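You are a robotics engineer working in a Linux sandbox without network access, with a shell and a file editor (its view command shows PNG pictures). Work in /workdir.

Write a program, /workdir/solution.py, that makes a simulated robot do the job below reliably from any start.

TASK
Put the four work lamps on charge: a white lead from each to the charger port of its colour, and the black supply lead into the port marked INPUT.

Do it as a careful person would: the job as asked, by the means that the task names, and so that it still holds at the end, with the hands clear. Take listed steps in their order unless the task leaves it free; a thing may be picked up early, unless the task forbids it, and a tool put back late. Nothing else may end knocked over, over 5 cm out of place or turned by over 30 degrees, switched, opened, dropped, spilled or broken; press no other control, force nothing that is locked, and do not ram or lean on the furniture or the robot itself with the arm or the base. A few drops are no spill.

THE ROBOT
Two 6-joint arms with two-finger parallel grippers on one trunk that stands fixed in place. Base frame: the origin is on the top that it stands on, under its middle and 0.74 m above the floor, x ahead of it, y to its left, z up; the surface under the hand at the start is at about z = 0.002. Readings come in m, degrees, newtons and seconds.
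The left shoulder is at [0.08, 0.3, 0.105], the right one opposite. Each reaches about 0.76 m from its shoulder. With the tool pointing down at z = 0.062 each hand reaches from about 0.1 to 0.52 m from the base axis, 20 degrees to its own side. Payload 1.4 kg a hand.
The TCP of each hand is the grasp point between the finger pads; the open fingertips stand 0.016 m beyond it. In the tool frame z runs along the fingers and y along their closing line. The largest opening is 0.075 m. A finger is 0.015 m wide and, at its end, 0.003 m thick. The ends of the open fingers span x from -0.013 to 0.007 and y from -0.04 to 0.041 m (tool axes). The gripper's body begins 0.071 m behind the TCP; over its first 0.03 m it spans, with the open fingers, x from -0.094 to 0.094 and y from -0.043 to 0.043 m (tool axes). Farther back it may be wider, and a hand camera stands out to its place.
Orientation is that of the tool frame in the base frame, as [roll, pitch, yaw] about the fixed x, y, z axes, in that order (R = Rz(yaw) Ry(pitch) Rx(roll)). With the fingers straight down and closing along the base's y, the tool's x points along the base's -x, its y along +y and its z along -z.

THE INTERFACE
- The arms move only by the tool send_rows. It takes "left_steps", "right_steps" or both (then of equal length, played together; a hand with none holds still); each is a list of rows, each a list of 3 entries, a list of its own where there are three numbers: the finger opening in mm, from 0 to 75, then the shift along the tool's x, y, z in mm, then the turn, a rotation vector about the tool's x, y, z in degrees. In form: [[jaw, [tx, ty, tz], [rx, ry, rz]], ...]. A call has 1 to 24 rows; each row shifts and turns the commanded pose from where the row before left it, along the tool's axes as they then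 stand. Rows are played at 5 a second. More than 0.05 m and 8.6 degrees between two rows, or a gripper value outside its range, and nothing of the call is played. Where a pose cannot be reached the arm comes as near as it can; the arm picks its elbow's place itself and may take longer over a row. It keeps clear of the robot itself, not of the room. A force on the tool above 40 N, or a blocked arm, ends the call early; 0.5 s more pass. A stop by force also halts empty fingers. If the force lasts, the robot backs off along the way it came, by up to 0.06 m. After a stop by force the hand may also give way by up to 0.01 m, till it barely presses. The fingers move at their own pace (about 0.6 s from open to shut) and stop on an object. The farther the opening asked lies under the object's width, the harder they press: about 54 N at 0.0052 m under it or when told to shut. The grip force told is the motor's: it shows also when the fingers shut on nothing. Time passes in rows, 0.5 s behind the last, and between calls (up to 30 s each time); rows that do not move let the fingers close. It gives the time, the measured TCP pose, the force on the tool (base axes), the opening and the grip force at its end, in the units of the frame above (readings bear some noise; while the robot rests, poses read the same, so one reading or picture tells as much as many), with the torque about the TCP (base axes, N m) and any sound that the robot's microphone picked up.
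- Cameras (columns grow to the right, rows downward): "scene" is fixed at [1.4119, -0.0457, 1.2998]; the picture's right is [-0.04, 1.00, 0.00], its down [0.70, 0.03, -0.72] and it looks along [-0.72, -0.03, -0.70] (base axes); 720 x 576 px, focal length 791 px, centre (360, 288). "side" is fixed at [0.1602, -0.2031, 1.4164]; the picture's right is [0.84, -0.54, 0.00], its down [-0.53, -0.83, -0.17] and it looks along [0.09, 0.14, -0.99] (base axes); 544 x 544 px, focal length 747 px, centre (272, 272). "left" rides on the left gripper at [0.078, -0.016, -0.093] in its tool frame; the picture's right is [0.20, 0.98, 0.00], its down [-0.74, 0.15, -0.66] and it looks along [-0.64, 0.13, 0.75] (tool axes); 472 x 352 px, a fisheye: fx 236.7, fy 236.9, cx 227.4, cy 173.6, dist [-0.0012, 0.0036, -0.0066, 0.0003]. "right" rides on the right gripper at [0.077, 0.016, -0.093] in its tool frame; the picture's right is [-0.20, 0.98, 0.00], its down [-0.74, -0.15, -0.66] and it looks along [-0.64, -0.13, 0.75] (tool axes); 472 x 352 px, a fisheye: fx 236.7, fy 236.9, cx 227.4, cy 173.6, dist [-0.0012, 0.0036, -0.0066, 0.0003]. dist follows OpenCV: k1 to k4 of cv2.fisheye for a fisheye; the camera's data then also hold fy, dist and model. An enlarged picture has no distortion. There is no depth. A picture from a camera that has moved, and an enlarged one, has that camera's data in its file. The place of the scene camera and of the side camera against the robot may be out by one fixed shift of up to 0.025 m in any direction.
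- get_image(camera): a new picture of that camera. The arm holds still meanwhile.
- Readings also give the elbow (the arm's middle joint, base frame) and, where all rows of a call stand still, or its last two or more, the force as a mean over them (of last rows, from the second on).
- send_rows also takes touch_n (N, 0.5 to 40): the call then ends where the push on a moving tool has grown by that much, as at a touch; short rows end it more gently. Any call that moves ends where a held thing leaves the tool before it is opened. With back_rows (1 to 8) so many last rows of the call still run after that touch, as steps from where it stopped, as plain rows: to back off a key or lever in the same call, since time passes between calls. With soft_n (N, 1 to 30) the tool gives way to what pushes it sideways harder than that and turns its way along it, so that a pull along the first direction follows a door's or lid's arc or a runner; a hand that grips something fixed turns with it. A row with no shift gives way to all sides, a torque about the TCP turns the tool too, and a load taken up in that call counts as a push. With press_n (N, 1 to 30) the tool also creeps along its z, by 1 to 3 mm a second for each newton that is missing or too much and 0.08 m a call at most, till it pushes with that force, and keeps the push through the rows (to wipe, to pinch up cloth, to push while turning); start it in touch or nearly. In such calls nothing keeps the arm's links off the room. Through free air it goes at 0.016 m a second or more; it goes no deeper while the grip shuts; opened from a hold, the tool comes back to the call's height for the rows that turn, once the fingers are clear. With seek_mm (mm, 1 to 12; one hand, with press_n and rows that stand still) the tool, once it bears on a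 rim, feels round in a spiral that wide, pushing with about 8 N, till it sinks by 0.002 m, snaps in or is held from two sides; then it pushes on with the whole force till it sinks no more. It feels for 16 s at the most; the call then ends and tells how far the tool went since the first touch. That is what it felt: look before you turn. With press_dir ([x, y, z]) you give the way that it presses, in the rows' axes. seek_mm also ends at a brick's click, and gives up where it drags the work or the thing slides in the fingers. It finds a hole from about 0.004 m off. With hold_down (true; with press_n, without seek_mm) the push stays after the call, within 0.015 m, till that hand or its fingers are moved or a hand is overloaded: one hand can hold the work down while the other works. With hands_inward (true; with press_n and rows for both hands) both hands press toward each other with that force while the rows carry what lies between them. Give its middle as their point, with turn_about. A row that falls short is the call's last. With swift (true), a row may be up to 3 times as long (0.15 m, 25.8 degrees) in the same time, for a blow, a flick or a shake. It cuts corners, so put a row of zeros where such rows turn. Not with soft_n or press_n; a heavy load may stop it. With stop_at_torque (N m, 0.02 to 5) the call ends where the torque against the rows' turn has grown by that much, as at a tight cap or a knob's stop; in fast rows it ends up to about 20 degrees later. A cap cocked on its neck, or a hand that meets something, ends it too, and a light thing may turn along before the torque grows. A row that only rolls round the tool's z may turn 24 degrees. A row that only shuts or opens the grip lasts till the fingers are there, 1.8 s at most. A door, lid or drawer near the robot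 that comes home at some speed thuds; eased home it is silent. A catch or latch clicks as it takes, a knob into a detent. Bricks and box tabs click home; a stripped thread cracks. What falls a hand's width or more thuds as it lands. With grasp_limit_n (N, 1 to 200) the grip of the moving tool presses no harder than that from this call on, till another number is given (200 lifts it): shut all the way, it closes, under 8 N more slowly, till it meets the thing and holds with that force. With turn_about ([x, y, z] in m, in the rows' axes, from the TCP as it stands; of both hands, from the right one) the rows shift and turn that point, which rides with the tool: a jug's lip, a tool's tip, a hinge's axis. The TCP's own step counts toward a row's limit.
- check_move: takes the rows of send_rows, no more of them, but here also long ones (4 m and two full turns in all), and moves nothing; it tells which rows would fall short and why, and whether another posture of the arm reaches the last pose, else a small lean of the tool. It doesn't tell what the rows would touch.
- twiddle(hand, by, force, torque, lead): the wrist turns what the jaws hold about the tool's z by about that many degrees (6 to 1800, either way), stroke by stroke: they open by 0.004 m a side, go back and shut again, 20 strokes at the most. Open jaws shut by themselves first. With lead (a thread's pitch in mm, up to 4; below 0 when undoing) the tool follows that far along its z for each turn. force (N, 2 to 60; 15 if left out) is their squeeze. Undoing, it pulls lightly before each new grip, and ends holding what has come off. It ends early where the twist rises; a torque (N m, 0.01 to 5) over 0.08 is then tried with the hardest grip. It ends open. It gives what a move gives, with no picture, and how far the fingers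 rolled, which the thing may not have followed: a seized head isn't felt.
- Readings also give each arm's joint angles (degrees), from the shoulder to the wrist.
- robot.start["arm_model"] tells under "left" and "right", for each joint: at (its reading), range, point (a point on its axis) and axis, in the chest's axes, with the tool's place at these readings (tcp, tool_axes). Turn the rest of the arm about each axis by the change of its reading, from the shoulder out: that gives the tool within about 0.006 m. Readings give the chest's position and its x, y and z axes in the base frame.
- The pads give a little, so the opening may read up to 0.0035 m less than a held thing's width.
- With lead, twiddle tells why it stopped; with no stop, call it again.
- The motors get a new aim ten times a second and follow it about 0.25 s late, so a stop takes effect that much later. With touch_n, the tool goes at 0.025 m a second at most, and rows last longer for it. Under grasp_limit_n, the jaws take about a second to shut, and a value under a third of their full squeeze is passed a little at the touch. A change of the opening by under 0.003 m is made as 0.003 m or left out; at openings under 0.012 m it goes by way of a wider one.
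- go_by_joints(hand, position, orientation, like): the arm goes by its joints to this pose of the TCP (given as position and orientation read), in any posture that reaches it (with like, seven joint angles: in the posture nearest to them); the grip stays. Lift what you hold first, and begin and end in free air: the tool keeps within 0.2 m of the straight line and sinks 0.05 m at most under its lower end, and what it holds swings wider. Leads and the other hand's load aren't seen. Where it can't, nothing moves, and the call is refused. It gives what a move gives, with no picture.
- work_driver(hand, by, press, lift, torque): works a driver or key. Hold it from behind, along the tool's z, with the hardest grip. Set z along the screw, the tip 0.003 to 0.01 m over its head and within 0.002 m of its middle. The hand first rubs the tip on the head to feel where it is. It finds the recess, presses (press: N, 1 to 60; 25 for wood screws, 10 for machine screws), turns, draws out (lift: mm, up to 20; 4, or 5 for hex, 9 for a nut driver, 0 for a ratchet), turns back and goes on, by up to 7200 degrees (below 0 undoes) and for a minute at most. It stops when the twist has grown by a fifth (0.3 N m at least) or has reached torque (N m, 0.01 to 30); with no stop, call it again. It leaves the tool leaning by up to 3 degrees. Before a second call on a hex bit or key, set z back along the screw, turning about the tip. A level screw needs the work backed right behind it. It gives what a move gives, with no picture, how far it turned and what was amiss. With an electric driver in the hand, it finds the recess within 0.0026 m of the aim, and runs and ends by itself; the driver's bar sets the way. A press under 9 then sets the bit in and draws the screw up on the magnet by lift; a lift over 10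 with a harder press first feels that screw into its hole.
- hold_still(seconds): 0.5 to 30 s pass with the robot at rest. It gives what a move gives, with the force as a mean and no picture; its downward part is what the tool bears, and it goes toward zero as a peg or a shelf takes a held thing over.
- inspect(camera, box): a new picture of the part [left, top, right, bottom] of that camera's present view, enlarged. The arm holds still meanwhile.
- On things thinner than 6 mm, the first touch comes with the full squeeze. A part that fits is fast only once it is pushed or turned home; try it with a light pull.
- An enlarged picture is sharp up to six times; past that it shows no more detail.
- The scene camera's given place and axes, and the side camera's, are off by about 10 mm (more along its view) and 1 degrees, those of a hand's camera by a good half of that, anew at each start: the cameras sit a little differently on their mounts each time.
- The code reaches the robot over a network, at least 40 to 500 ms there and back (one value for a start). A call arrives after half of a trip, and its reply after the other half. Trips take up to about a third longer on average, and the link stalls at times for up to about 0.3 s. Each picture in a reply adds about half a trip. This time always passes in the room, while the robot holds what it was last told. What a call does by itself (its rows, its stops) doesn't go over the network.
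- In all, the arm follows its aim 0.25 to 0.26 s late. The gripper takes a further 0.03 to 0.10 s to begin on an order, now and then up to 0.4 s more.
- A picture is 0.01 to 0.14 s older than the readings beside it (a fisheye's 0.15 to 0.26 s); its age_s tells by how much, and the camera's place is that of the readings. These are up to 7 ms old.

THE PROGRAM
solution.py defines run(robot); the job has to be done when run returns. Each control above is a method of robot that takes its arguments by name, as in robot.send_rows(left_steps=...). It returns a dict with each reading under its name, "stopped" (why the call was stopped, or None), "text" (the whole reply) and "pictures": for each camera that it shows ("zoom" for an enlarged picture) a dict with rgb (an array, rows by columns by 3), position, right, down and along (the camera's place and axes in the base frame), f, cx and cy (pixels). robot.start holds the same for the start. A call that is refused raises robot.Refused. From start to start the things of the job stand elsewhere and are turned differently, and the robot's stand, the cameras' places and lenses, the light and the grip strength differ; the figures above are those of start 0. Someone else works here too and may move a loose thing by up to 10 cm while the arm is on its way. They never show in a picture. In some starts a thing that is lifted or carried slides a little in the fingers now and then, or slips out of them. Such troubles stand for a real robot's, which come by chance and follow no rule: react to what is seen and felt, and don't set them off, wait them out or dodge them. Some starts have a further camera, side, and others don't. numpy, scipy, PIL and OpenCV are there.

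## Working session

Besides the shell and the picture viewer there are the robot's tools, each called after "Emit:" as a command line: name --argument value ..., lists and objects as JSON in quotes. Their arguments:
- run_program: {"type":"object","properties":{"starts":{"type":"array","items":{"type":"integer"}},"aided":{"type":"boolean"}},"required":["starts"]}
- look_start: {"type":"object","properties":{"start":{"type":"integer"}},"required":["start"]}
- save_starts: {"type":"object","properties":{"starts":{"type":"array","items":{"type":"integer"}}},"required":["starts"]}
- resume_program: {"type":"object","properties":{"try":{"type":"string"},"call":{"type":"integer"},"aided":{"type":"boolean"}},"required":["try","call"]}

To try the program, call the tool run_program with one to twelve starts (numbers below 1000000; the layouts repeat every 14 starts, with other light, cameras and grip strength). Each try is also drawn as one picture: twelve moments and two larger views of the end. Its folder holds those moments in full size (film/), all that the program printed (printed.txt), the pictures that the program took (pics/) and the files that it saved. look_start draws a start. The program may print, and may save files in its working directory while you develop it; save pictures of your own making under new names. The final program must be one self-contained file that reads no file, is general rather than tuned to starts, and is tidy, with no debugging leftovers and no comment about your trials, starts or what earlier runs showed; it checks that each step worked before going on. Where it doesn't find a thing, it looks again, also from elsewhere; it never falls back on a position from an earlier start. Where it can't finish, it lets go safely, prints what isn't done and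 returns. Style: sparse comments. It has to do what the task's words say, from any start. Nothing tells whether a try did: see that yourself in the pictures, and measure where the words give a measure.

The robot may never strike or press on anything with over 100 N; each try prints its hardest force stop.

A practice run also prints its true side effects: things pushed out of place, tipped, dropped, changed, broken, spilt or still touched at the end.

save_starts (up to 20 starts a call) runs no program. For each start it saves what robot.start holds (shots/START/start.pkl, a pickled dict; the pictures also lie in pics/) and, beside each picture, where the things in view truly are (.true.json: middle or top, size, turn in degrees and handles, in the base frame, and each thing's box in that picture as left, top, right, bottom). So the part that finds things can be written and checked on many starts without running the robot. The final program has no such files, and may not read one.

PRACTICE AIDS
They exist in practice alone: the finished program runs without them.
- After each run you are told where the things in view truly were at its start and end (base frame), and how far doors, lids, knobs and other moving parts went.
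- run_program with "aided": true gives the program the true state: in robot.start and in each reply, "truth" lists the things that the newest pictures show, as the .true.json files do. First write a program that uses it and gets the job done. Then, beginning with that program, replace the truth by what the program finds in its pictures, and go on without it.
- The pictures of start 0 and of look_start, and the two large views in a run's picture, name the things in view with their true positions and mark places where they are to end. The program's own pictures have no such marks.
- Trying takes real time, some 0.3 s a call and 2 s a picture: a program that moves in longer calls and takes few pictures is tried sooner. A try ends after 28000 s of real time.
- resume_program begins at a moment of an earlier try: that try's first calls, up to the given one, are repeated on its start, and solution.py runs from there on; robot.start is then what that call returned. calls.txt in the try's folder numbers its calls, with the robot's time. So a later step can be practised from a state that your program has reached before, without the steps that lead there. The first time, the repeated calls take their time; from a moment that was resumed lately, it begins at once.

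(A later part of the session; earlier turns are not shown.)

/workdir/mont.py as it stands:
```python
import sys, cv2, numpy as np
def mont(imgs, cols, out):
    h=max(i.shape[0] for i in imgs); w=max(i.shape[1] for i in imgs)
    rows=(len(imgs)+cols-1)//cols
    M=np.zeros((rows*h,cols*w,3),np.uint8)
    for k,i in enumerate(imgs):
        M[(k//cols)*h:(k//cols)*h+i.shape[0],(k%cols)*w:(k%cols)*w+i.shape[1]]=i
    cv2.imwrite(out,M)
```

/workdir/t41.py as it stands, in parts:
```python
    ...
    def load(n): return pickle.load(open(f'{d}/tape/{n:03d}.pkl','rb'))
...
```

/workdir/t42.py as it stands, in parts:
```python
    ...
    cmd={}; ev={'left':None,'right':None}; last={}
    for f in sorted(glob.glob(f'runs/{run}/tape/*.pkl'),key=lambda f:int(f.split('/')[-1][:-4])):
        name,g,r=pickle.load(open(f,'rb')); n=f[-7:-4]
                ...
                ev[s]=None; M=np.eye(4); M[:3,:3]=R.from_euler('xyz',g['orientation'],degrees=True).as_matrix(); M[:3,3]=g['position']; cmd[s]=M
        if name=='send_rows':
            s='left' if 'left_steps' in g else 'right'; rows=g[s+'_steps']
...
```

```bash
cd /workdir && grep -h "STOPPED\|short" runs/02[2-5]*/log.txt | cut -c1-400 | head -40; ls runs | tail -30; cat lg.sh sm.sh; cat e8.py; cat dv.py
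```

```text
 238.0 113 STOPPED left None ["left hand out of reach, approached as far as the arm canrow 4 (row 4: the arm would meet the robot's body; short by 0.005 m and 0.0 degrees)"] [-0.9 -0.3  3.1] 0.0747
 238.0 113 TROUBLE settle a move was cut short settle/carry/move
 293.9 155 STOPPED right stopped in row 5 (right hand): the arm was blocked; the commanded pose is now the measured one [] [ 0.  -0.8 -1.1] 0.0085
 371.9 220 short right hand would fall short: row 1, 2, 3 (row 1: the arm would meet the robot's body; short by 0.003 m and 7.0 degrees; no clear posture reaches the last pose from here; it does with the tool turned by [17.0, 19.0, -16.0] degrees about the base axes)
 371.9 221 short right hand would fall short: row 1, 2, 3 (row 1: the arm would meet the robot's body; short by 0.006 m and 7.0 degrees; no clear posture reaches the last pose from here; it does with the tool turned by [-2.0, 29.0, -9.0] degrees about the base axes)
 371.9 222 short right hand would fall short: row 1, 2, 3 (row 1: the arm would meet the robot's body; short by 0.009 m and 8.0 degrees; no clear posture reaches the last pose from here; it does with the tool turned by [9.0, 9.0, -7.0] degrees about the base axes)
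 371.9 223 short right hand would fall short: row 1 (row 1: the arm would meet the robot's body; short by 0.004 m and 1.0 degrees; no clear posture reaches the last pose from here; it does with the tool turned by [10.0, 10.0, -4.0] degrees about the base axes)
 371.9 224 short right hand would fall short: row 1 (row 1: the arm would meet the robot's body; short by 0.005 m and 2.0 degrees; no clear posture reaches the last pose from here; it does with the tool turned by [1.0, 15.0, 1.0] degrees about the base axes)
 581.1 391 short right hand would fall short: row 1 (row 1: the arm would meet the robot's body; short by 0.01 m and 2.0 degrees; no clear posture reaches the last pose from here)
 584.0 395 short right hand would fall short: row 1 (row 1: the arm would meet the robot's body; short by 0.017 m and 5.0 degrees; no clear posture reaches the last pose from here)
 587.2 397 STOPPED right stopped in row 3 (right hand): the arm was blocked; the commanded pose is now the measured one [] [-0.1 -0.9 -1.1] 0.015
 587.2 399 short right hand would fall short: row 4, 5 (row 4: the arm would meet the robot's body; short by 0.008 m and 2.0 degrees; no clear posture reaches the last pose from here)
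 587.2 400 short right hand would fall short: row 4 (row 4: the arm would meet the robot's body; short by 0.025 m and 6.0 degrees; no clear posture reaches the last pose from here)
 587.2 401 short right hand would fall short: row 4 (row 4: the arm would meet the robot's body; short by 0.011 m and 3.0 degrees; no clear posture reaches the last pose from here)
 587.2 402 short right hand would fall short: row 4, 5 (row 4: the arm would meet the robot's body; short by 0.01 m and 2.0 degrees; no clear posture reaches the last pose from here)
 587.2 403 short right hand would fall short: row 4 (row 4: the arm would meet the robot's body; short by 0.027 m and 6.0 degrees; no clear posture reaches the last pose from here)
 587.2 404 short right hand would fall short: row 4 (row 4: the arm would meet the robot's body; short by 0.013 m and 3.0 degrees; no clear posture reaches the last pose from here)
 587.2 405 short right hand would fall short: row 4, 5 (row 4: the arm would meet the robot's body; short by 0.007 m and 2.0 degrees; no clear posture reaches the last pose from here)
 587.2 406 short right hand would fall short: row 5 (row 5: the arm would meet the robot's body; short by 0.022 m and 6.0 degrees; no clear posture reaches the last pose from here)
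 587.2 407 short right hand would fall short: row 4 (row 4: the arm would meet the robot's body; short by 0.009 m and 2.0 degrees; no clear posture reaches the last pose from here)
 587.2 408 short right hand would fall short: row 4, 5 (row 4: the arm would meet the robot's body; short by 0.007 m and 2.0 degrees; no clear posture reaches the last pose from here)
 587.2 409 short right hand would fall short: row 4 (row 4: the arm would meet the robot's body; short by 0.023 m and 6.0 degrees; no clear posture reaches the last pose from here)
 587.2 410 short right hand would fall short: row 4 (row 4: the arm would meet the robot's body; short by 0.01 m and 2.0 degrees; no clear posture reaches the last pose from here)
 587.2 411 short right hand would fall short: row 4, 5 (row 4: the arm would meet the robot's body; short by 0.008 m and 2.0 degrees; no clear posture reaches the last pose from here)
 587.2 412 short right hand would fall short: row 4 (row 4: the arm would meet the robot's body; short by 0.025 m and 6.0 degrees; no clear posture reaches the last pose from here)
 587.2 413 short right hand would fall short: row 4 (row 4: the arm would meet the robot's body; short by 0.011 m and 3.0 degrees; no clear posture reaches the last pose from here)
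 587.2 414 short right hand would fall short: row 4, 5 (row 4: the arm would meet the robot's body; short by 0.008 m and 2.0 degrees; no clear posture reaches the last pose from here)
 587.2 415 short right hand would fall short: row 4 (row 4: the arm would meet the robot's body; short by 0.025 m and 6.0 degrees; no clear posture reaches the last pose from here)
 587.2 416 short right hand would fall short: row 4 (row 4: the arm would meet the robot's body; short by 0.01 m and 2.0 degrees; no clear posture reaches the last pose from here)
 596.3 418 STOPPED right None ["right hand out of reach, approached as far as the arm canrow 5 (row 5: the arm would meet the robot's body; short by 0.004 m and 1.0 degrees)"] [16.2 -1.4 -3.2] 0.015
 596.3 420 short right hand would fall short: row 1, 2, 3, 4 (row 1: the arm would meet the robot's body; short by 0.033 m and 8.0 degrees; no clear posture reaches the last pose from here)
 596.3 421 short right hand would fall short: row 1, 2, 3, 4 (row 1: the arm would meet the robot's body; short by 0.03 m and 7.0 degrees; no clear posture reaches the last pose from here)
 596.3 422 short right hand would fall short: row 1, 2, 3, 4 (row 1: the arm would meet the robot's body; short by 0.027 m and 7.0 degrees; no clear posture reaches the last pose from here)
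 596.3 423 short right hand would fall short: row 1, 2, 3, 4 (row 1: the arm would meet the robot's body; short by 0.034 m and 8.0 degrees; no clear posture reaches the last pose from here)
 596.3 424 short right hand would fall short: row 1, 2, 3, 4 (row 1: the arm would meet the robot's body; short by 0.03 m and 7.0 degrees; no clear posture reaches the last pose from here)
 596.3 425 short right hand would fall short: row 1, 2, 3 (row 1: the arm would meet the robot's body; short by 0.036 m and 8.0 degrees; no clear posture reaches the last pose from here)
 596.3 426 short right hand would fall short: row 1, 2, 3, 4, 5 (row 1: the arm would meet the robot's body; short by 0.026 m and 7.0 degrees; no clear posture reaches the last pose from here)
 596.3 427 short right hand would fall short: row 1, 2, 3, 4 (row 1: the arm would meet the robot's body; short by 0.03 m and 8.0 degrees; no clear posture reaches the last pose from here)
 596.3 428 short right hand would fall short: row 1, 2, 3, 4 (row 1: the arm would meet the robot's body; short by 0.026 m and 7.0 degrees; no clear posture reaches the last pose from here)
 596.3 429 short right hand would fall short: row 1, 2, 3, 4 (row 1: the arm would meet the robot's body; short by 0.033 m and 8.0 degrees; no clear posture reaches the last pose from here)
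020_start15
020_start16
020_start17
020_start19
020_start20
020_start21
020_start22
020_start23
020_start24
020_start25
020_start26
020_start27
021_start2
021_start3
022_start30
022_start32
022_start33
022_start35
022_start37
022_start38
023_start4
024_start38
025_start28
025_start29
025_start32
025_start34
025_start36
025_start39
025_start40
025_start41
#!/bin/bash
# short log
grep -v "^   \." runs/$1/log.txt | grep -v " push \| hover \| gap \| heard snap\| short \| visit \| pushed \| lined up\| mount \| rail " | cut -c1-${2:-170}
#!/bin/bash
for r in runs/$1_start*; do echo "== $r $(tail -1 $r/log.txt)"; grep "TROUBLE\|STOPPED\|REFUSED" $r/log.txt | cut -c1-210; cat $r/printed.txt | tail -5; done
class Done(BaseException): pass
def behind(pitch, below=14):
    return shift(5.8 * MM, 0, TIP_Z - below * MM) @ frame(rotv(EY * pitch)) @ shift(28 * MM) @ HELD
def new_check(self, port):
    arm = self.visit(port.holder) if port.y is None else self.use(self.arm_for(port).side)
    depth = self.depth_in(arm, port)
    if CLOCK[1] < REPLAY[1]: return depth >= SEATED_DEPTH
    hold = behind(-0.05)
    log('tool z', (port.plug_at(0) @ inv(hold))[:3, 2])
    arm.jaw = 16
    for height in (35, 25, 0):
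        self.sight(arm, port.holder, port.y or 0)
        arm.move(port.plug_at(depth - 4, 0, height) @ inv(hold), step=0.006, free=height > 0)
    log('behind', self.tip(arm, port, hold))
    arm.grip(8)
    arm.move(port.plug_at(depth - 1) @ inv(hold), step=0.006, free=False)
    tip = self.tip(arm, port, hold)
    log('behind', tip, arm.gap / MM)
    for force in (4, 8, 11, 14, 16, 18, 20, 22, 24, 26):
        plug = port.plug_at(tip[0] + 1, *tip[1:])
        command = arm.leaning(plug @ inv(hold), force * port.pose[:3, 0], apply(plug, (-28 * MM, 0, 0)))
        if not arm.allows([command]): break
        now = arm.solve(arm.command, arm.q)[0]
        steps = int(np.abs(command - now).max() / 0.1) + 1
        arm.drive([now + (command - now) * min(1, k / steps) for k in range(1, steps + 3)])
        tip = self.tip(arm, port, hold)
        log('push', force, tip, arm.force, arm.gap / MM)
        if force in (8, 20): self.robot_ = arm.robot.get_image(camera='scene')
        if 'snap' in arm.heard: break
    arm.relax(); arm.adrift = True
    arm.move(shift(0.004) @ arm.pose, step=0.008, free=False)
    arm.grip(14)
    arm.rise()
    log('after', self.depth_in(arm, port))
    raise Done
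old_check = Job.check
def check(self, port):
    if port.name == 'red port' and CLOCK[1] > REPLAY[1] - 10: return new_check(self, port)
    return old_check(self, port)
Job.check = check
old_run = run
def run(robot):
    try: old_run(robot)
    except Done: pass
import sys, json, pickle, glob, os, importlib, types
import numpy as np, cv2
np.set_printoptions(precision=2,suppress=True,linewidth=200)
exec(compile(''.join(open(f).read() for f in sorted(glob.glob('/workdir/src/p*.py'))),'sol','exec'))
from mont import mont
def loadpic(path):
    path=path.replace('.png','')
    d=json.load(open(path+'.json')); d['rgb']=cv2.imread(path+'.png')[:,:,::-1].copy(); return d
def oldpic(p):
    return dict(rgb=p.rgb,f=p.K[0,0],cx=p.K[0,2],cy=p.K[1,2],right=p.T[:3,0],down=p.T[:3,1],along=p.T[:3,2],position=p.T[:3,3])
def draw(view,sets,scale=1,gain=1):
    im=cv2.resize(np.clip(view.rgb*gain,0,255).astype(np.uint8)[:,:,::-1],None,fx=scale,fy=scale,interpolation=cv2.INTER_CUBIC).copy()
    for uv,col in sets:
        for p in np.asarray(uv).reshape(-1,2):
            if np.abs(p).max()<5000: cv2.circle(im,tuple(np.round(((p+.5)*scale-.5)*16).astype(int)),16,col,-1,cv2.LINE_AA,4)
    return im
def show6(x): return np.r_[np.degrees(x[:3]),x[3:]*1000]
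def kept(run,n):
    d=pickle.load(open(f'/workdir/runs/{run}/k/{n:03d}.pkl','rb'))
    if 'pic' not in d: d['pic']=untape(f'/workdir/runs/{run}/tape/{n:03d}.pkl')[2]['pictures']['zoom']
    v=View(d['pic'],d['pose']); v.d=d; v.n=n; v.run=run; v.covers=finger_covers(d['mount'],d['gap']); return v
def allkept(run): return [kept(run,int(os.path.basename(f)[:-4])) for f in sorted(glob.glob(f'/workdir/runs/{run}/k/*.pkl'))]
OUT[0]='/tmp'
def u8(a): return np.clip(a,0,255).astype(np.uint8)[:,:,::-1].copy()
SURV=[r[5+9:] for r in sorted(glob.glob('/workdir/runs/019_start*')+glob.glob('/workdir/runs/020_start*'),key=lambda r:r[-2:])]
def sview(run,n):
    v=kept(run,n); m=pickle.load(open('/workdir/mounts.pkl','rb'))[run,v.d['side']]
    v.pose=v.pose@inv(v.d['mount'])@m; v.covers=finger_covers(m,v.d['gap']); return v
def truth(start):
    T={}
    for f in glob.glob('/workdir/shots/%d/pics/*.true.json'%(start%14)):
        for t in json.load(open(f))['things']: T[t['name'],tuple(t['centre'])]=t
    return list(T.values())
KIND={'white flat plug':'flat','white round plug':'round'}
def true_plugs(start):
    return [(KIND.get(t['name'],'black'),np.array(t['centre']),np.radians(t['yaw']+90)) for t in truth(start) if 'plug' in t['name']]
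```

```bash
cd /workdir && cat > t48.py <<'E'
from dv import *
for r in sorted(glob.glob('runs/02[2-5]_start*')):
    for f in sorted(glob.glob(r+'/tape/*.pkl')):
        name,given,reply=pickle.load(open(f,'rb'))
        t=reply.get('text','')
        if name=='send_rows' and 'reach' in t:
            print(f,[len(v) for v in given.values()],repr([l for l in t.splitlines() if 'reach' in l]))
E
python t48.py; ./lg.sh 025_start40 | tail -80
```

```text
runs/022_start32/tape/113.pkl [7] ["left hand out of reach, approached as far as the arm can: row 4 (row 4: the arm would meet the robot's body; short by 0.005 m and 0.0 degrees)"]
runs/022_start32/tape/418.pkl [7] ["right hand out of reach, approached as far as the arm can: row 5 (row 5: the arm would meet the robot's body; short by 0.004 m and 1.0 degrees)"]
runs/022_start32/tape/460.pkl [4] ["right hand out of reach, approached as far as the arm can: row 1 (row 1: the arm would meet the robot's body; short by 0.025 m and 6.0 degrees)"]
runs/022_start32/tape/464.pkl [5] ["right hand out of reach, approached as far as the arm can: row 1 (row 1: the arm would meet the robot's body; short by 0.02 m and 5.0 degrees)"]
runs/022_start32/tape/471.pkl [7] ["right hand out of reach, approached as far as the arm can: row 1 (row 1: the arm would meet the robot's body; short by 0.011 m and 1.0 degrees)"]
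runs/022_start32/tape/474.pkl [5] ['right hand out of reach, approached as far as the arm can: row 2 (row 2: joint 4 at its end (1 is at the shoulder); short by 0.003 m and 0.0 degrees)']
runs/022_start32/tape/570.pkl [7] ["left hand out of reach, approached as far as the arm can: row 4 (row 4: the arm would meet the robot's body; short by 0.006 m and 0.0 degrees)"]
runs/022_start32/tape/581.pkl [8] ["left hand out of reach, approached as far as the arm can: row 5 (row 5: the arm would meet the robot's body; short by 0.005 m and 0.0 degrees)"]
runs/022_start32/tape/592.pkl [8] ["left hand out of reach, approached as far as the arm can: row 4 (row 4: the arm would meet the robot's body; short by 0.004 m and 0.0 degrees)"]
runs/022_start32/tape/672.pkl [7] ["left hand out of reach, approached as far as the arm can: row 3 (row 3: the arm would meet the robot's body; short by 0.005 m and 0.0 degrees)"]
runs/022_start32/tape/685.pkl [7] ["left hand out of reach, approached as far as the arm can: row 4 (row 4: the arm would meet the robot's body; short by 0.006 m and 0.0 degrees)"]
runs/022_start32/tape/696.pkl [7] ["left hand out of reach, approached as far as the arm can: row 4 (row 4: the arm would meet the robot's body; short by 0.006 m and 0.0 degrees)"]
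runs/022_start33/tape/202.pkl [5] ["right hand out of reach, approached as far as the arm can: row 2 (row 2: the arm would meet the robot's body; short by 0.003 m and 4.0 degrees)"]
runs/022_start33/tape/206.pkl [7] ["right hand out of reach, approached as far as the arm can: row 1 (row 1: the arm would meet the robot's body; short by 0.01 m and 1.0 degrees)"]
runs/022_start33/tape/209.pkl [5] ['right hand out of reach, approached as far as the arm can: row 2 (row 2: joint 4 at its end (1 is at the shoulder); short by 0.015 m and 0.0 degrees)']
runs/022_start37/tape/218.pkl [5] ["right hand out of reach, approached as far as the arm can: row 2 (row 2: the arm would meet the robot's body; short by 0.006 m and 7.0 degrees)"]
runs/022_start37/tape/222.pkl [4] ["right hand out of reach, approached as far as the arm can: row 1 (row 1: the arm would meet the robot's body; short by 0.03 m and 7.0 degrees)"]
runs/022_start37/tape/226.pkl [6] ["right hand out of reach, approached as far as the arm can: row 1 (row 1: the arm would meet the robot's body; short by 0.013 m and 5.0 degrees)"]
runs/022_start37/tape/232.pkl [5] ["right hand out of reach, approached as far as the arm can: row 1 (row 1: the arm would meet the robot's body; short by 0.017 m and 7.0 degrees)"]
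runs/022_start37/tape/236.pkl [4] ["right hand out of reach, approached as far as the arm can: row 1 (row 1: the arm would meet the robot's body; short by 0.029 m and 7.0 degrees)"]
runs/022_start37/tape/244.pkl [6] ["right hand out of reach, approached as far as the arm can: row 3 (row 3: the arm would meet the robot's body; short by 0.003 m and 5.0 degrees)"]
runs/022_start37/tape/248.pkl [7] ["right hand out of reach, approached as far as the arm can: row 1 (row 1: the arm would meet the robot's body; short by 0.008 m and 1.0 degrees)"]
runs/022_start37/tape/251.pkl [5] ['right hand out of reach, approached as far as the arm can: row 2 (row 2: joint 4 at its end (1 is at the shoulder); short by 0.014 m and 0.0 degrees)']
runs/022_start38/tape/465.pkl [8] ["right hand out of reach, approached as far as the arm can: row 5 (row 5: the arm would meet the robot's body; short by 0.015 m and 4.0 degrees)"]
runs/022_start38/tape/533.pkl [4] ['right hand out of reach, approached as far as the arm can: row 1 (row 1: joint 4 at its end (1 is at the shoulder); short by 0.007 m and 0.0 degrees)']
runs/022_start38/tape/536.pkl [4] ['right hand out of reach, approached as far as the arm can: row 1 (row 1: joint 4 at its end (1 is at the shoulder); short by 0.023 m and 1.0 degrees)']
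runs/022_start38/tape/539.pkl [4] ['right hand out of reach, approached as far as the arm can: row 1 (row 1: joint 4 at its end (1 is at the shoulder); short by 0.023 m and 1.0 degrees)']
runs/022_start38/tape/541.pkl [4] ['right hand out of reach, approached as far as the arm can: row 1 (row 1: joint 4 at its end (1 is at the shoulder); short by 0.021 m and 2.0 degrees)']
runs/022_start38/tape/542.pkl [4] ['right hand out of reach, approached as far as the arm can: row 1 (row 1: joint 4 at its end (1 is at the shoulder); short by 0.019 m and 2.0 degrees)']
runs/022_start38/tape/545.pkl [4] ['right hand out of reach, approached as far as the arm can: row 1 (row 1: joint 4 at its end (1 is at the shoulder); short by 0.016 m and 1.0 degrees)']
runs/024_start38/tape/465.pkl [8] ["right hand out of reach, approached as far as the arm can: row 5 (row 5: the arm would meet the robot's body; short by 0.015 m and 4.0 degrees)"]
runs/024_start38/tape/533.pkl [4] ['right hand out of reach, approached as far as the arm can: row 1 (row 1: joint 4 at its end (1 is at the shoulder); short by 0.007 m and 0.0 degrees)']
runs/024_start38/tape/536.pkl [4] ['right hand out of reach, approached as far as the arm can: row 1 (row 1: joint 4 at its end (1 is at the shoulder); short by 0.023 m and 1.0 degrees)']
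runs/024_start38/tape/539.pkl [4] ['right hand out of reach, approached as far as the arm can: row 1 (row 1: joint 4 at its end (1 is at the shoulder); short by 0.023 m and 1.0 degrees)']
runs/024_start38/tape/541.pkl [4] ['right hand out of reach, approached as far as the arm can: row 1 (row 1: joint 4 at its end (1 is at the shoulder); short by 0.021 m and 2.0 degrees)']
runs/024_start38/tape/542.pkl [4] ['right hand out of reach, approached as far as the arm can: row 1 (row 1: joint 4 at its end (1 is at the shoulder); short by 0.019 m and 2.0 degrees)']
runs/024_start38/tape/545.pkl [4] ['right hand out of reach, approached as far as the arm can: row 1 (row 1: joint 4 at its end (1 is at the shoulder); short by 0.016 m and 1.0 degrees)']
runs/025_start29/tape/309.pkl [5] ["right hand out of reach, approached as far as the arm can: row 3 (row 3: the arm would meet the robot's body; short by 0.013 m and 6.0 degrees)"]
runs/025_start32/tape/243.pkl [6] ["right hand out of reach, approached as far as the arm can: row 1 (row 1: the arm would meet the robot's body; short by 0.005 m and 4.0 degrees)"]
runs/025_start32/tape/253.pkl [7] ['right hand out of reach, approached as far as the arm can: row 2 (row 2: joint 4 at its end (1 is at the shoulder); short by 0.006 m and 6.0 degrees)']
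runs/025_start32/tape/254.pkl [3] ['right hand out of reach, approached as far as the arm can: row 2 (row 2: joint 4 at its end (1 is at the shoulder); short by 0.003 m and 6.0 degrees)']
runs/025_start36/tape/164.pkl [5] ["right hand out of reach, approached as far as the arm can: row 3 (row 3: the arm would meet the robot's body; short by 0.009 m and 4.0 degrees)"]
runs/025_start41/tape/209.pkl [5] ["right hand out of reach, approached as far as the arm can: row 3 (row 3: the arm would meet the robot's body; short by 0.006 m and 3.0 degrees)"]
runs/025_start41/tape/214.pkl [5] ["right hand out of reach, approached as far as the arm can: row 1 (row 1: the arm would meet the robot's body; short by 0.008 m and 3.0 degrees)"]
runs/025_start41/tape/228.pkl [5] ["right hand out of reach, approached as far as the arm can: row 3 (row 3: the arm would meet the robot's body; short by 0.016 m and 8.0 degrees)"]
 410.9 351 hold flat [ 0.27 -0.11  0.57  0.19  0.32  0.28] 0.946 15.6
 419.4 358 hold flat [ 0.18 -0.28  1.49  0.35  0.67  0.33] 0.987 16
 419.4 358 TROUBLE serve a plug shifted in the fingers serve/insert/line_up
 426.7 364 lay [ 310.  -131.4] [ 310.  -161.4] 0.06
 437.6 371 SERVE green port
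 449.2 377 refind flat (293 -161 7, 180) -> (267 -149 7, -146) 0.897
 459.8 383 hold flat [ 0.22  8.72  0.15 -6.04  0.04  0.07] 1 15.2
 462.5 385 lay [ 290.  -141.4] [ 290.  -151.4] 0.02
 470.9 391 refind flat (273 -151 7, 180) -> (276 -154 9, -157) 0.809
 481.7 397 hold flat [ 0.22 13.42  0.09 -0.9   0.05  0.06] 1 15.2
 484.0 399 lay [ 290.  -151.4] [ 290.  -151.4] 0
 492.4 405 refind flat (273 -151 7, 180) -> (273 -156 9, -156) 0.824
 503.4 411 hold flat [-0.67 14.91 -0.26 -0.41 -0.03 -0.34] 1 15.2
 505.9 413 lay [ 290.  -151.4] [ 290.  -151.4] 0
 514.2 419 refind flat (273 -151 7, 180) -> (272 -153 9, -160) 0.865
 525.0 425 hold flat [-0.36 15.69  0.19 -0.22  0.07 -0.23] 1 15.2
 527.3 427 lay [ 290.  -151.4] [ 290.  -151.4] 0
 534.2 431 TROUBLE serve a plug could not be gripped well serve/fetch
 536.4 433 SERVE green port
 547.9 439 refind flat (273 -151 7, 180) -> (270 -154 8, -161) 0.821
 558.4 445 hold flat [-0.08 16.18  0.12 -2.12  0.12 -0.16] 0.986 15.2
 562.1 448 lay [ 290.  -151.4] [ 290.  -151.4] 0
 570.4 454 refind flat (273 -151 7, 180) -> (271 -153 9, -161) 0.857
 581.0 460 hold flat [-0.73 15.85  0.15  0.96  0.04 -0.18] 0.974 15.2
 583.4 462 lay [ 290.  -151.4] [ 290.  -151.4] 0
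 591.7 468 refind flat (273 -151 7, 180) -> (271 -149 9, -162) 0.904
 602.1 474 hold flat [-0.43 16.25  0.01 -0.15 -0.01  0.18] 0.987 15.2
 605.7 477 lay [ 290.  -141.4] [ 290.  -151.4] 0.02
 614.1 483 refind flat (273 -151 7, 180) -> (271 -152 9, -164) 0.847
 624.8 489 hold flat [ 0.07 16.89  0.21 -0.66  0.2  -0.17] 0.918 15.2
 626.9 491 lay [ 290.  -151.4] [ 290.  -151.4] 0
 633.6 495 TROUBLE serve a plug could not be gripped well serve/fetch
 635.8 497 SERVE blue lamp
 643.7 502 refind round (346 220 6, 178) -> (347 211 6, 178) 0.83
 653.3 508 hold round [-0.14 -0.02 -0.03 -1.1   0.13  0.29] 0.938 8.7
 660.6 515 hold round [-0.25  0.1   0.06 -1.1   0.1   0.38] 0.901 8.7
 690.4 552 seated blue lamp 9.31 1
 690.4 552 SERVE blue port
 695.1 556 refind flat (324 164 5, 179) -> (340 159 5, 178) 0.965
 707.1 564 hold flat [-0.1  -0.28  0.07 -0.41  0.11  0.16] 1 14.8
 715.9 571 hold flat [-0.14 -0.6  -0.02 -0.35  0.09  0.26] 0.973 14.8
 745.3 602 seated blue port 4.35 1
 747.7 605 seated blue port 4.11 1
 777.9 642 seated blue port 9.11 1
 777.9 642 SERVE red lamp
 784.8 646 refind flat (345 -355 5, -170) -> (347 -353 6, -171) 0.949
 797.3 654 lay [ 300.  -321.4] [ 300.  -321.4] 0
 806.4 660 refind round (351 -403 6, -171) -> (354 -406 6, -171) 0.889
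 816.0 666 hold round [ 0.06  0.42 -0.23  0.13 -0.08  0.26] 0.964 8.7
 823.6 673 hold round [ 0.11  0.34 -0.13 -0.05 -0.01 -0.05] 0.881 8.7
 847.9 702 seated red lamp 9.28 1
 847.9 702 SERVE red port
 853.4 706 refind flat (273 -151 7, 180) -> (274 -152 7, -162) 0.869
 867.8 714 lay [ 300.  -121.4] [300.  -71.4] 0.472
 878.0 720 refind flat (283 -321 7, 180) -> (286 -322 5, -179) 0.951
 887.6 726 hold flat [ 0.03  0.82 -0.04 -0.86 -0.05  0.14] 1 14.8
 895.3 733 hold flat [ 0.01  0.66 -0.01 -0.85 -0.01  0.1 ] 0.917 14.8
 917.9 760 seated red port 9.27 1
 917.9 760 SERVE green port
 930.5 766 refind flat (283 -71 7, 180) -> (284 -74 8, 166) 0.727
 941.0 772 hold flat [ 0.74 15.18 -0.98  2.62 -0.24  2.23] 0.825 15.2
 944.6 775 lay [300.  -81.4] [340.  -41.4] 0.116
 958.6 785 TROUBLE serve a plug is not where it lay serve/fetch/pick/refind
1011.2 802 pair []
1011.2 802 plug flat (325 -35 9, 167) 0.779 (219 95 29, -174)
1011.2 802 SERVE green port
1027.4 811 TROUBLE serve a plug is not where it lay serve/fetch/pick/refind
1081.8 828 pair []
1081.8 828 plug flat (325 -35 9, 167) 0.751 (219 95 29, -174)
1081.8 828 SERVE green port
1098.6 837 TROUBLE serve a plug is not where it lay serve/fetch/pick/refind
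1110.1 845 seated blue lamp 9.45 1
1114.7 850 seated green lamp 9.36 1
1121.4 854 seated blue port 8.94 1
1123.5 857 seated yellow port 8.51 1
1125.8 860 seated INPUT 8.31 1
1128.1 863 seated red port 9.22 1
1132.4 868 seated yellow lamp 9.31 1
1137.0 873 seated red lamp 9.26 1
1139.9 874 END ['green port']
```

```bash
cd /workdir && ls runs/025_start40 runs/025_start40/film; ./lg.sh 025_start40 | head -75; cat vw.py
```

```text
runs/025_start40:
calls.txt
film
film.png
k
log.txt
pics
printed.txt
solution.py
tape

runs/025_start40/film:
00_0s.png
01_35s.png
02_82s.png
03_121s.png
04_179s.png
05_276s.png
06_381s.png
07_581s.png
08_682s.png
09_797s.png
10_984s.png
11_1140s.png
  20.1  14 charger (210 -119 54, -0) ['red', 'green', 'yellow', 'blue']
  22.8  16 lamp yellow (190 -256 54, 6)
  22.8  16 lamp red (201 -388 54, 1)
  32.5  21 lamp green (193 93 54, -5)
  35.4  23 lamp blue (196 213 54, -4)
 145.9  77 pair [62, 140, 135, 79]
 145.9  77 plug flat (344 -1 5, 179) 0.927 (345 53 6, 180)
 145.9  77 plug flat (324 164 5, 179) 0.927 (346 220 6, 178)
 145.9  77 plug flat (334 -204 5, 175) 0.917 (334 -261 6, 174)
 145.9  77 plug flat (345 -355 5, -170) 0.818 (351 -403 6, -171)
 145.9  77 plug round (334 -261 6, 174) 0.889 (334 -204 5, 175)
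 145.9  77 plug round (346 220 6, 178) 0.855 (324 164 5, 179)
 145.9  77 plug round (351 -403 6, -171) 0.849 (345 -355 5, -170)
 145.9  77 plug round (345 53 6, 180) 0.832 (344 -1 5, 179)
 145.9  77 plug black (264 -96 6, -176) 0.805 
 145.9  77 SERVE INPUT
 154.5  80 refind black (264 -96 6, -176) -> (267 -94 8, -175) 0.717
 163.8  86 hold black [-0.02  1.38 -0.1   0.72 -0.05 -0.18] 0.954 8.7
 170.8  93 hold black [-0.01  1.16 -0.17  0.75 -0.05 -0.11] 0.816 8.7
 199.2 129 seated INPUT 8.95 1
 199.2 129 SERVE yellow lamp
 204.6 133 refind round (334 -261 6, 174) -> (331 -258 6, 175) 0.876
 214.1 139 hold round [ 0.1  -0.14 -0.04 -0.3  -0.04  0.49] 0.94 8.7
 221.4 146 hold round [ 0.03 -0.31 -0.03 -0.34 -0.06  0.49] 0.855 8.7
 256.5 192 seated yellow lamp 9.24 1
 256.5 192 SERVE yellow port
 261.3 196 refind flat (334 -204 5, 175) -> (336 -206 6, 175) 0.969
 270.4 202 hold flat [-0.01 -0.2  -0.21  0.01 -0.08  0.34] 1 14.8
 278.2 209 hold flat [ 0.02 -0.52 -0.13  0.06 -0.06  0.42] 1 14.8
 307.3 244 seated yellow port 4.27 1
 309.2 247 seated yellow port 4 1
 342.7 294 seated yellow port 9.1 1
 342.7 294 SERVE green lamp
 352.2 299 refind round (345 53 6, 180) -> (347 44 5, 179) 0.904
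 361.6 305 hold round [-0.14 -0.05  0.03 -0.    0.14  0.28] 0.89 8.7
 369.1 312 hold round [-0.32 -0.04 -0.07  0.05  0.11  0.46] 0.902 8.7
 392.6 340 seated green lamp 9.69 1
 392.6 340 SERVE green port
 401.4 345 refind flat (344 -1 5, 179) -> (342 -9 6, 173) 0.697
 410.9 351 hold flat [ 0.27 -0.11  0.57  0.19  0.32  0.28] 0.946 15.6
 419.4 358 hold flat [ 0.18 -0.28  1.49  0.35  0.67  0.33] 0.987 16
 419.4 358 TROUBLE serve a plug shifted in the fingers serve/insert/line_up
 426.7 364 lay [ 310.  -131.4] [ 310.  -161.4] 0.06
 437.6 371 SERVE green port
 449.2 377 refind flat (293 -161 7, 180) -> (267 -149 7, -146) 0.897
 459.8 383 hold flat [ 0.22  8.72  0.15 -6.04  0.04  0.07] 1 15.2
 462.5 385 lay [ 290.  -141.4] [ 290.  -151.4] 0.02
 470.9 391 refind flat (273 -151 7, 180) -> (276 -154 9, -157) 0.809
 481.7 397 hold flat [ 0.22 13.42  0.09 -0.9   0.05  0.06] 1 15.2
 484.0 399 lay [ 290.  -151.4] [ 290.  -151.4] 0
 492.4 405 refind flat (273 -151 7, 180) -> (273 -156 9, -156) 0.824
 503.4 411 hold flat [-0.67 14.91 -0.26 -0.41 -0.03 -0.34] 1 15.2
 505.9 413 lay [ 290.  -151.4] [ 290.  -151.4] 0
 514.2 419 refind flat (273 -151 7, 180) -> (272 -153 9, -160) 0.865
 525.0 425 hold flat [-0.36 15.69  0.19 -0.22  0.07 -0.23] 1 15.2
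 527.3 427 lay [ 290.  -151.4] [ 290.  -151.4] 0
 534.2 431 TROUBLE serve a plug could not be gripped well serve/fetch
 536.4 433 SERVE green port
 547.9 439 refind flat (273 -151 7, 180) -> (270 -154 8, -161) 0.821
 558.4 445 hold flat [-0.08 16.18  0.12 -2.12  0.12 -0.16] 0.986 15.2
 562.1 448 lay [ 290.  -151.4] [ 290.  -151.4] 0
 570.4 454 refind flat (273 -151 7, 180) -> (271 -153 9, -161) 0.857
 581.0 460 hold flat [-0.73 15.85  0.15  0.96  0.04 -0.18] 0.974 15.2
 583.4 462 lay [ 290.  -151.4] [ 290.  -151.4] 0
 591.7 468 refind flat (273 -151 7, 180) -> (271 -149 9, -162) 0.904
 602.1 474 hold flat [-0.43 16.25  0.01 -0.15 -0.01  0.18] 0.987 15.2
 605.7 477 lay [ 290.  -141.4] [ 290.  -151.4] 0.02
 614.1 483 refind flat (273 -151 7, 180) -> (271 -152 9, -164) 0.847
 624.8 489 hold flat [ 0.07 16.89  0.21 -0.66  0.2  -0.17] 0.918 15.2
 626.9 491 lay [ 290.  -151.4] [ 290.  -151.4] 0
 633.6 495 TROUBLE serve a plug could not be gripped well serve/fetch
 635.8 497 SERVE blue lamp
 643.7 502 refind round (346 220 6, 178) -> (347 211 6, 178) 0.83
 653.3 508 hold round [-0.14 -0.02 -0.03 -1.1   0.13  0.29] 0.938 8.7
 660.6 515 hold round [-0.25  0.1   0.06 -1.1   0.1   0.38] 0.901 8.7
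from dv import *
run=sys.argv[1]; cols=int(sys.argv[3]) if len(sys.argv)>3 else 4
V=allkept(run) if sys.argv[2]=='all' else [kept(run,int(x)) for x in sys.argv[2].split(',')]
ims=[]
for v in V:
    if sys.argv[2]=='all' and 'calib' in v.d['who']: continue
    im=u8(v.rgb); cv2.putText(im,'%d f%d'%(v.n,v.f),(4,16),0,.6,(0,255,0),2); ims.append(im)
mont(ims,cols,'/workdir/v/a.png')
```

```bash
cd /workdir && grep "pic" runs/025_start40/log.txt | awk '$2>=343 && $2<=380 || $3>=343 && $3<=380' | head -30; python vw.py 025_start40 345,348,351,358,362,377 3
```

```text
   . 349.5 297 pic 297 left settle/visit/sight
   . 352.2 299 pic 299 left fetch/pick/refind
   . 354.9 301 pic 301 left serve/fetch/pick
   . 361.6 305 pic 305 left serve/fetch/hold_of
   . 365.4 308 pic 308 left serve/insert/sight
   . 367.2 310 pic 310 left line_up/tip/sight
   . 369.1 312 pic 312 left insert/line_up/hold_of
   . 369.1 313 pic 313 left line_up/tip/sight
   . 371.3 315 pic 315 left line_up/tip/sight
   . 373.0 317 pic 317 left line_up/tip/sight
   . 374.7 319 pic 319 left line_up/tip/sight
   . 376.7 321 pic 321 left press/tip/sight
   . 378.2 323 pic 323 left press/tip/sight
   . 379.7 325 pic 325 left press/tip/sight
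   . 401.4 345 pic 345 right fetch/pick/refind
   . 404.3 347 pic 347 right serve/fetch/pick
   . 410.9 351 pic 351 right serve/fetch/hold_of
   . 415.0 354 pic 354 right serve/insert/sight
   . 417.1 356 pic 356 right line_up/tip/sight
   . 419.4 358 pic 358 right insert/line_up/hold_of
   . 426.7 364 pic 364 right attempt/put_down/lay
   . 443.4 374 pic 374 left settle/visit/sight
   . 449.2 377 pic 377 right fetch/pick/refind
   . 452.6 379 pic 379 right serve/fetch/pickTraceback (most recent call last):
  File "/workdir/vw.py", line 3, in <module>
    V=allkept(run) if sys.argv[2]=='all' else [kept(run,int(x)) for x in sys.argv[2].split(',')]
                                               ~~~~^^^^^^^^^^^^
  File "/workdir/dv.py", line 19, in kept
    d=pickle.load(open(f'/workdir/runs/{run}/k/{n:03d}.pkl','rb'))
                  ~~~~^^^^^^^^^^^^^^^^^^^^^^^^^^^^^^^^^^^^^^^^^^^
FileNotFoundError: [Errno 2] No such file or directory: '/workdir/runs/025_start40/k/348.pkl'
```

View /workdir/runs/025_start40/film/06_381s.png

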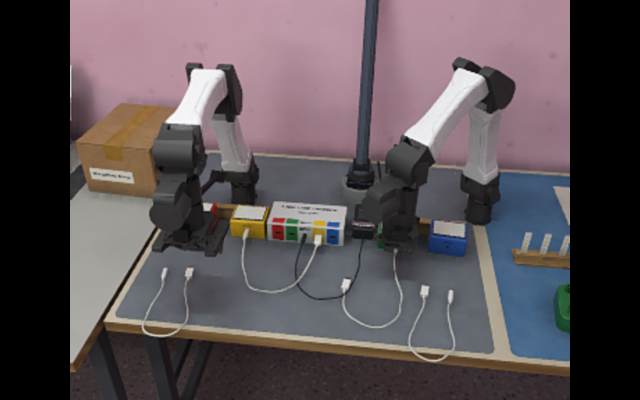

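```bash
cd /workdir && python vw.py 025_start40 345,347,351,358,377,379 3
```

```text
(no output)
```

View /workdir/v/a.png

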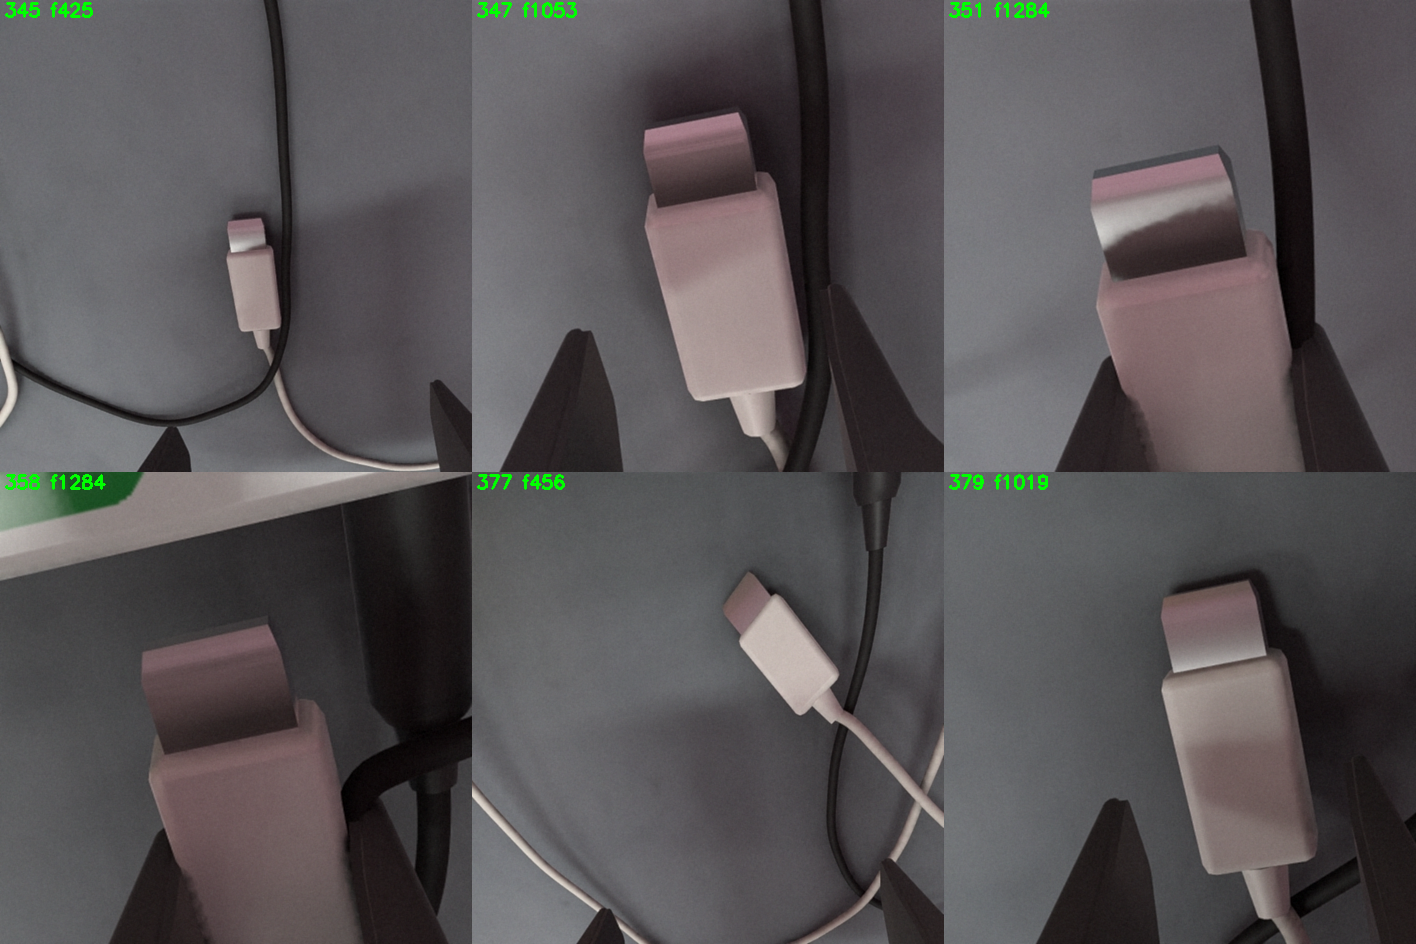

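```bash
cd /workdir && for r in runs/022_start* runs/025_start*; do echo -n "$r: "; grep " gap " $r/log.txt | awk '{printf "%s ", $4}'; echo; done; python - <<'E'
import pickle,glob
for r in sorted(glob.glob('/workdir/runs/025_start*')):
    out=[]
    for f in sorted(glob.glob(r+'/tape/*.pkl')):
        name,given,reply=pickle.load(open(f,'rb'))
        if name=='send_rows':
            k=list(given)[0]; s=k.split('_')[0]
            if given[k][0][0]==0 and len(given[k])==2 and abs(given[k][0][1][2])<1e-6:
                out.append('%s%.1f/%.0f'%(s[0],reply[s+'_finger_gap']*1e3,reply[s+'_grip_force']))
    print(r[-7:],' '.join(out))
E
```

```text
runs/022_start30: 8.6 8.6 15.1 8.6 15.1 15.1 8.6 15.4 15.1 8.6 15.1 
runs/022_start32: 8.5 15 8.5 8.6 15.2 8.6 15 15.2 8.5 8.5 8.5 8.6 8.5 8.5 
runs/022_start33: 8.4 8.4 15 15.3 8.7 15 8.7 15.3 8.4 15 
runs/022_start35: 8.5 8.5 8.5 8.5 15.3 15 15 15 8.5 15.3 15 
runs/022_start37: 8.6 15.2 8.6 8.6 15.2 15.5 8.3 15.2 15.2 8.6 15.2 14.9 8.6 14.9 
runs/022_start38: 8.6 8.6 15 8.6 15 15 8.6 15 15 8.6 15 15 15 
runs/025_start28: 8.4 15 8.7 15 15 8.7 15 15 8.7 15 15 8.7 15 
runs/025_start29: 8.5 8.5 15 15 8.5 15.1 15 8.5 15 15.1 8.5 15.1 15.1 
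runs/025_start32: 8.6 15 8.6 8.6 15 8.5 15.2 8.6 15.4 8.6 15.4 15.4 
runs/025_start34: 8.6 8.6 15.1 8.6 15.1 15 8.6 15 15 8.6 15.1 
runs/025_start36: 8.7 8.7 15.1 8.7 15.1 15.1 8.7 15.1 15.1 8.7 15.1 
runs/025_start39: 8.5 8.5 15 8.5 15.1 15 15.1 8.5 15.1 15.1 8.5 15 
runs/025_start40: 8.7 8.7 15.2 8.7 15.2 15.2 15.2 15.2 15.2 15.2 15.2 15.2 15.2 8.7 14.8 15.2 8.7 15.2 14.8 15.2 
runs/025_start41: 8.7 8.7 15.2 8.5 15.2 15 8.5 15.2 15 8.5 15 
start28 l69.9/54 r8.4/54 r15.0/55 r8.7/54 r15.0/54 r15.0/54 r8.7/54 r15.0/54 l15.0/54 l8.7/54 r15.0/54 l15.0/54 l8.7/54 l15.0/54
start29 r8.5/51 l8.5/51 r15.0/51 r15.0/51 r8.5/51 r15.1/51 r15.0/51 r8.5/51 r15.0/51 l15.1/51 l8.5/51 l15.1/52 r15.1/51
start32 l8.6/60 l15.0/60 l69.8/61 r8.6/60 r8.6/60 r15.0/60 r8.5/60 r15.2/60 l8.6/60 r15.4/60 l8.6/60 r15.4/60 r15.4/60
start34 l69.9/57 r8.6/57 r8.6/57 r15.1/57 r8.6/57 r15.1/57 l15.0/58 l8.6/58 r15.0/57 l15.0/57 l8.6/57 l15.1/57
start36 r8.7/52 r8.7/52 r15.1/52 r8.7/52 r15.1/52 l15.1/53 l8.7/51 r15.1/52 l15.1/52 l8.7/52 l15.1/52
start39 l69.9/56 r8.5/56 r8.5/56 r15.0/56 l8.5/56 l15.1/56 r15.0/56 r15.1/56 r8.5/56 r15.1/56 l15.1/56 l8.5/56 l15.0/56
start40 r8.7/52 r8.7/53 r15.2/53 l8.7/53 r15.2/53 r15.2/53 r15.2/53 r15.2/53 r15.2/53 r15.2/53 r15.2/53 r15.2/54 r15.2/53 l8.7/54 l14.8/53 r15.2/53 r8.7/53 r15.2/53 r14.8/53 r15.2/53
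start41 l69.9/53 r8.7/53 r8.7/54 r15.2/53 l8.5/53 r15.2/53 r15.0/53 r8.5/53 r15.2/53 l15.0/53 l8.5/53 l15.0/53
```

```bash
cd /workdir && awk '($3>=346 && $3<=372 && $1==".") || ($2>=346 && $2<=372 && $1!=".")' runs/025_start40/log.txt | cut -c1-220; cat t47.py
```

```text
   . 404.3 346 move right [359.19 -11.46  37.73] err [-2.89 -1.84 -3.2 ] [ 0.04 -0.14  1.07 -0.3  -0.03  0.11] [-0.07 -3.15 15.61 -8.97  0.2   6.81]
   . 404.3 347 pic 347 right serve/fetch/pick
 404.3 347 hover [-0.57 -0.13  0.06 15.15  2.23 26.31] 8.33 0.977
   . 407.3 348 move right [358.19 -11.53  14.63] err [-0.29  0.33  4.01] [ 0.06  0.08 -1.03  1.15 -0.01 -0.08] [ 0.02  0.65  3.34 -4.62  0.03  0.08]
 408.5 349 gap 15.2 [1.  1.1 1.2]
   . 410.9 350 move right [358.19 -11.53  74.63] err [-4.29 -2.47 -6.49] [ 0.05  0.82  0.41  0.49 -0.43 -1.34] [ -0.07  -0.92 -11.17  12.05   0.12   0.69]
   . 410.9 351 pic 351 right serve/fetch/hold_of
 410.9 351 hold flat [ 0.27 -0.11  0.57  0.19  0.32  0.28] 0.946 15.6
   . 412.6 352 move right [353.9 -14.   82. ] err [-4.7  -1.9  -0.27] [ 0.1   0.1   0.16  0.85 -0.5  -1.15] [ 0.    0.33 -3.73  3.4   0.    0.  ]
   . 415.0 353 move right [ 273.74 -150.8    82.  ] err [-2.94 22.1  -1.47] [ 1.56  0.97 -0.55 -1.79 -4.56 -0.12] [ -9.3  -36.19  51.82 -18.69   1.18 -14.21]
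   . 415.0 354 pic 354 right serve/insert/sight
   . 415.0 354 trim right [ 2.8  -0.75 -0.  ] -0.303
   . 417.1 355 move right [ 273.4  -153.16   39.05] err [-6.4  15.36  1.54] [ 1.02  0.24 -0.32 -0.36 -4.21 -0.56] [-1.88  1.46  8.1  -7.81  4.83  0.66]
   . 417.1 356 pic 356 right line_up/tip/sight
   . 417.1 356 tip [ -3.77  -1.76   1.58 -17.07 -14.39   2.49] F [-2.7  4.6 -0.7] site [ 210.11 -120.06   53.86] [ 0.05 -0.01 -0.27]
   . 419.4 357 move right [ 263.53 -152.2    38.9 ] err [ 0.57 13.3   3.2 ] [ 0.18 -0.19 -0.5  -1.14 -3.67 -0.67] [ 0.11 -1.89  2.31  0.03  4.14  1.67]
   . 419.4 358 pic 358 right insert/line_up/hold_of
 419.4 358 hold flat [ 0.18 -0.28  1.49  0.35  0.67  0.33] 0.987 16
 419.4 358 TROUBLE serve a plug shifted in the fingers serve/insert/line_up
   . 422.5 360 move right [ 287.  -136.8   42.1] err [-4.7  5.5  0.4] [ 0.52 -0.02  0.17 -0.07 -1.84 -1.03] [-2.12  3.94 -4.72  0.86 -0.02 -2.12]
   . 424.1 361 move right [ 282.3 -131.3   82. ] err [-2.6  7.9 -0.6] [ 0.44  0.24  0.11 -0.69 -2.19 -0.37] [-0.   -2.15 -6.68  8.83  0.    0.  ]
   . 426.7 363 move right [ 345.  -131.4  100. ] err [-36.2  29.5  -7.6] [ 2.73  1.27  2.15  1.75 -9.36  1.77] [ -2.84  13.3  -21.6   10.67   9.45   0.89]
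   . 426.7 364 pic 364 right attempt/put_down/lay
 426.7 364 lay [ 310.  -131.4] [ 310.  -161.4] 0.06
   . 430.1 366 move right [ 310.  -161.4   33. ] err [-21.9  28.    3.8] [ 1.61  0.24  0.16  1.32 -9.04  1.31] [ -4.93  -8.29  23.46 -21.09  10.45  -3.24]
   . 432.6 367 move right [ 310.  -161.4   18. ] err [-21.2  28.6   8.6] [ 1.58 -0.82  0.21  1.34 -9.27  0.93] [-1.61  0.95  1.92 -4.58  9.04 -1.31]
   . 435.6 369 move right [ 290.6 -135.9   82. ] err [-5.   8.2 -0.3] [ 0.29  0.03  0.53 -0.48 -2.79  0.41] [ 0.   -3.41 -8.89 12.3   0.   -0.  ]
 437.6 371 SERVE green port
   . 440.2 372 move right [ 398.1 -294.9  123.1] err [ 1.1 -6.6  2.5] [-0.59 -0.41 -0.08 -0.2   1.12  0.14] [-26.35  12.91 -27.75  13.22  11.76 -26.05]
from t45 import *
P=picks(['021','022','025']); R=[]
t0=time.time()
for p in P:
    v=kept(p['run'],p['n']); M,s=fit_plug(v,p['pose'],p['kind']); pl=Plug(p['kind'],M)
    R.append((cords_beside(v,pl),p,v,M))
print((time.time()-t0)/len(P),len(P))
R.sort(key=lambda r:-max(r[0])); print(np.array([max(r[0]) for r in R[:45]]))
ims=[]
for sc,p,v,M in R[:24]:
    c=v.project(apply(inv(v.pose)@M,(-0.016,0,0))); im=cv2.getRectSubPix(u8(v.rgb*1.2),(250,250),tuple(map(float,c)))
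    cv2.putText(im,'%s %d %.2f %.2f'%(p['run'][2]+p['run'][9:],p['n'],*sc),(4,16),0,.5,(0,255,255),2); ims.append(im)
mont(ims,6,'v/a.png')
```

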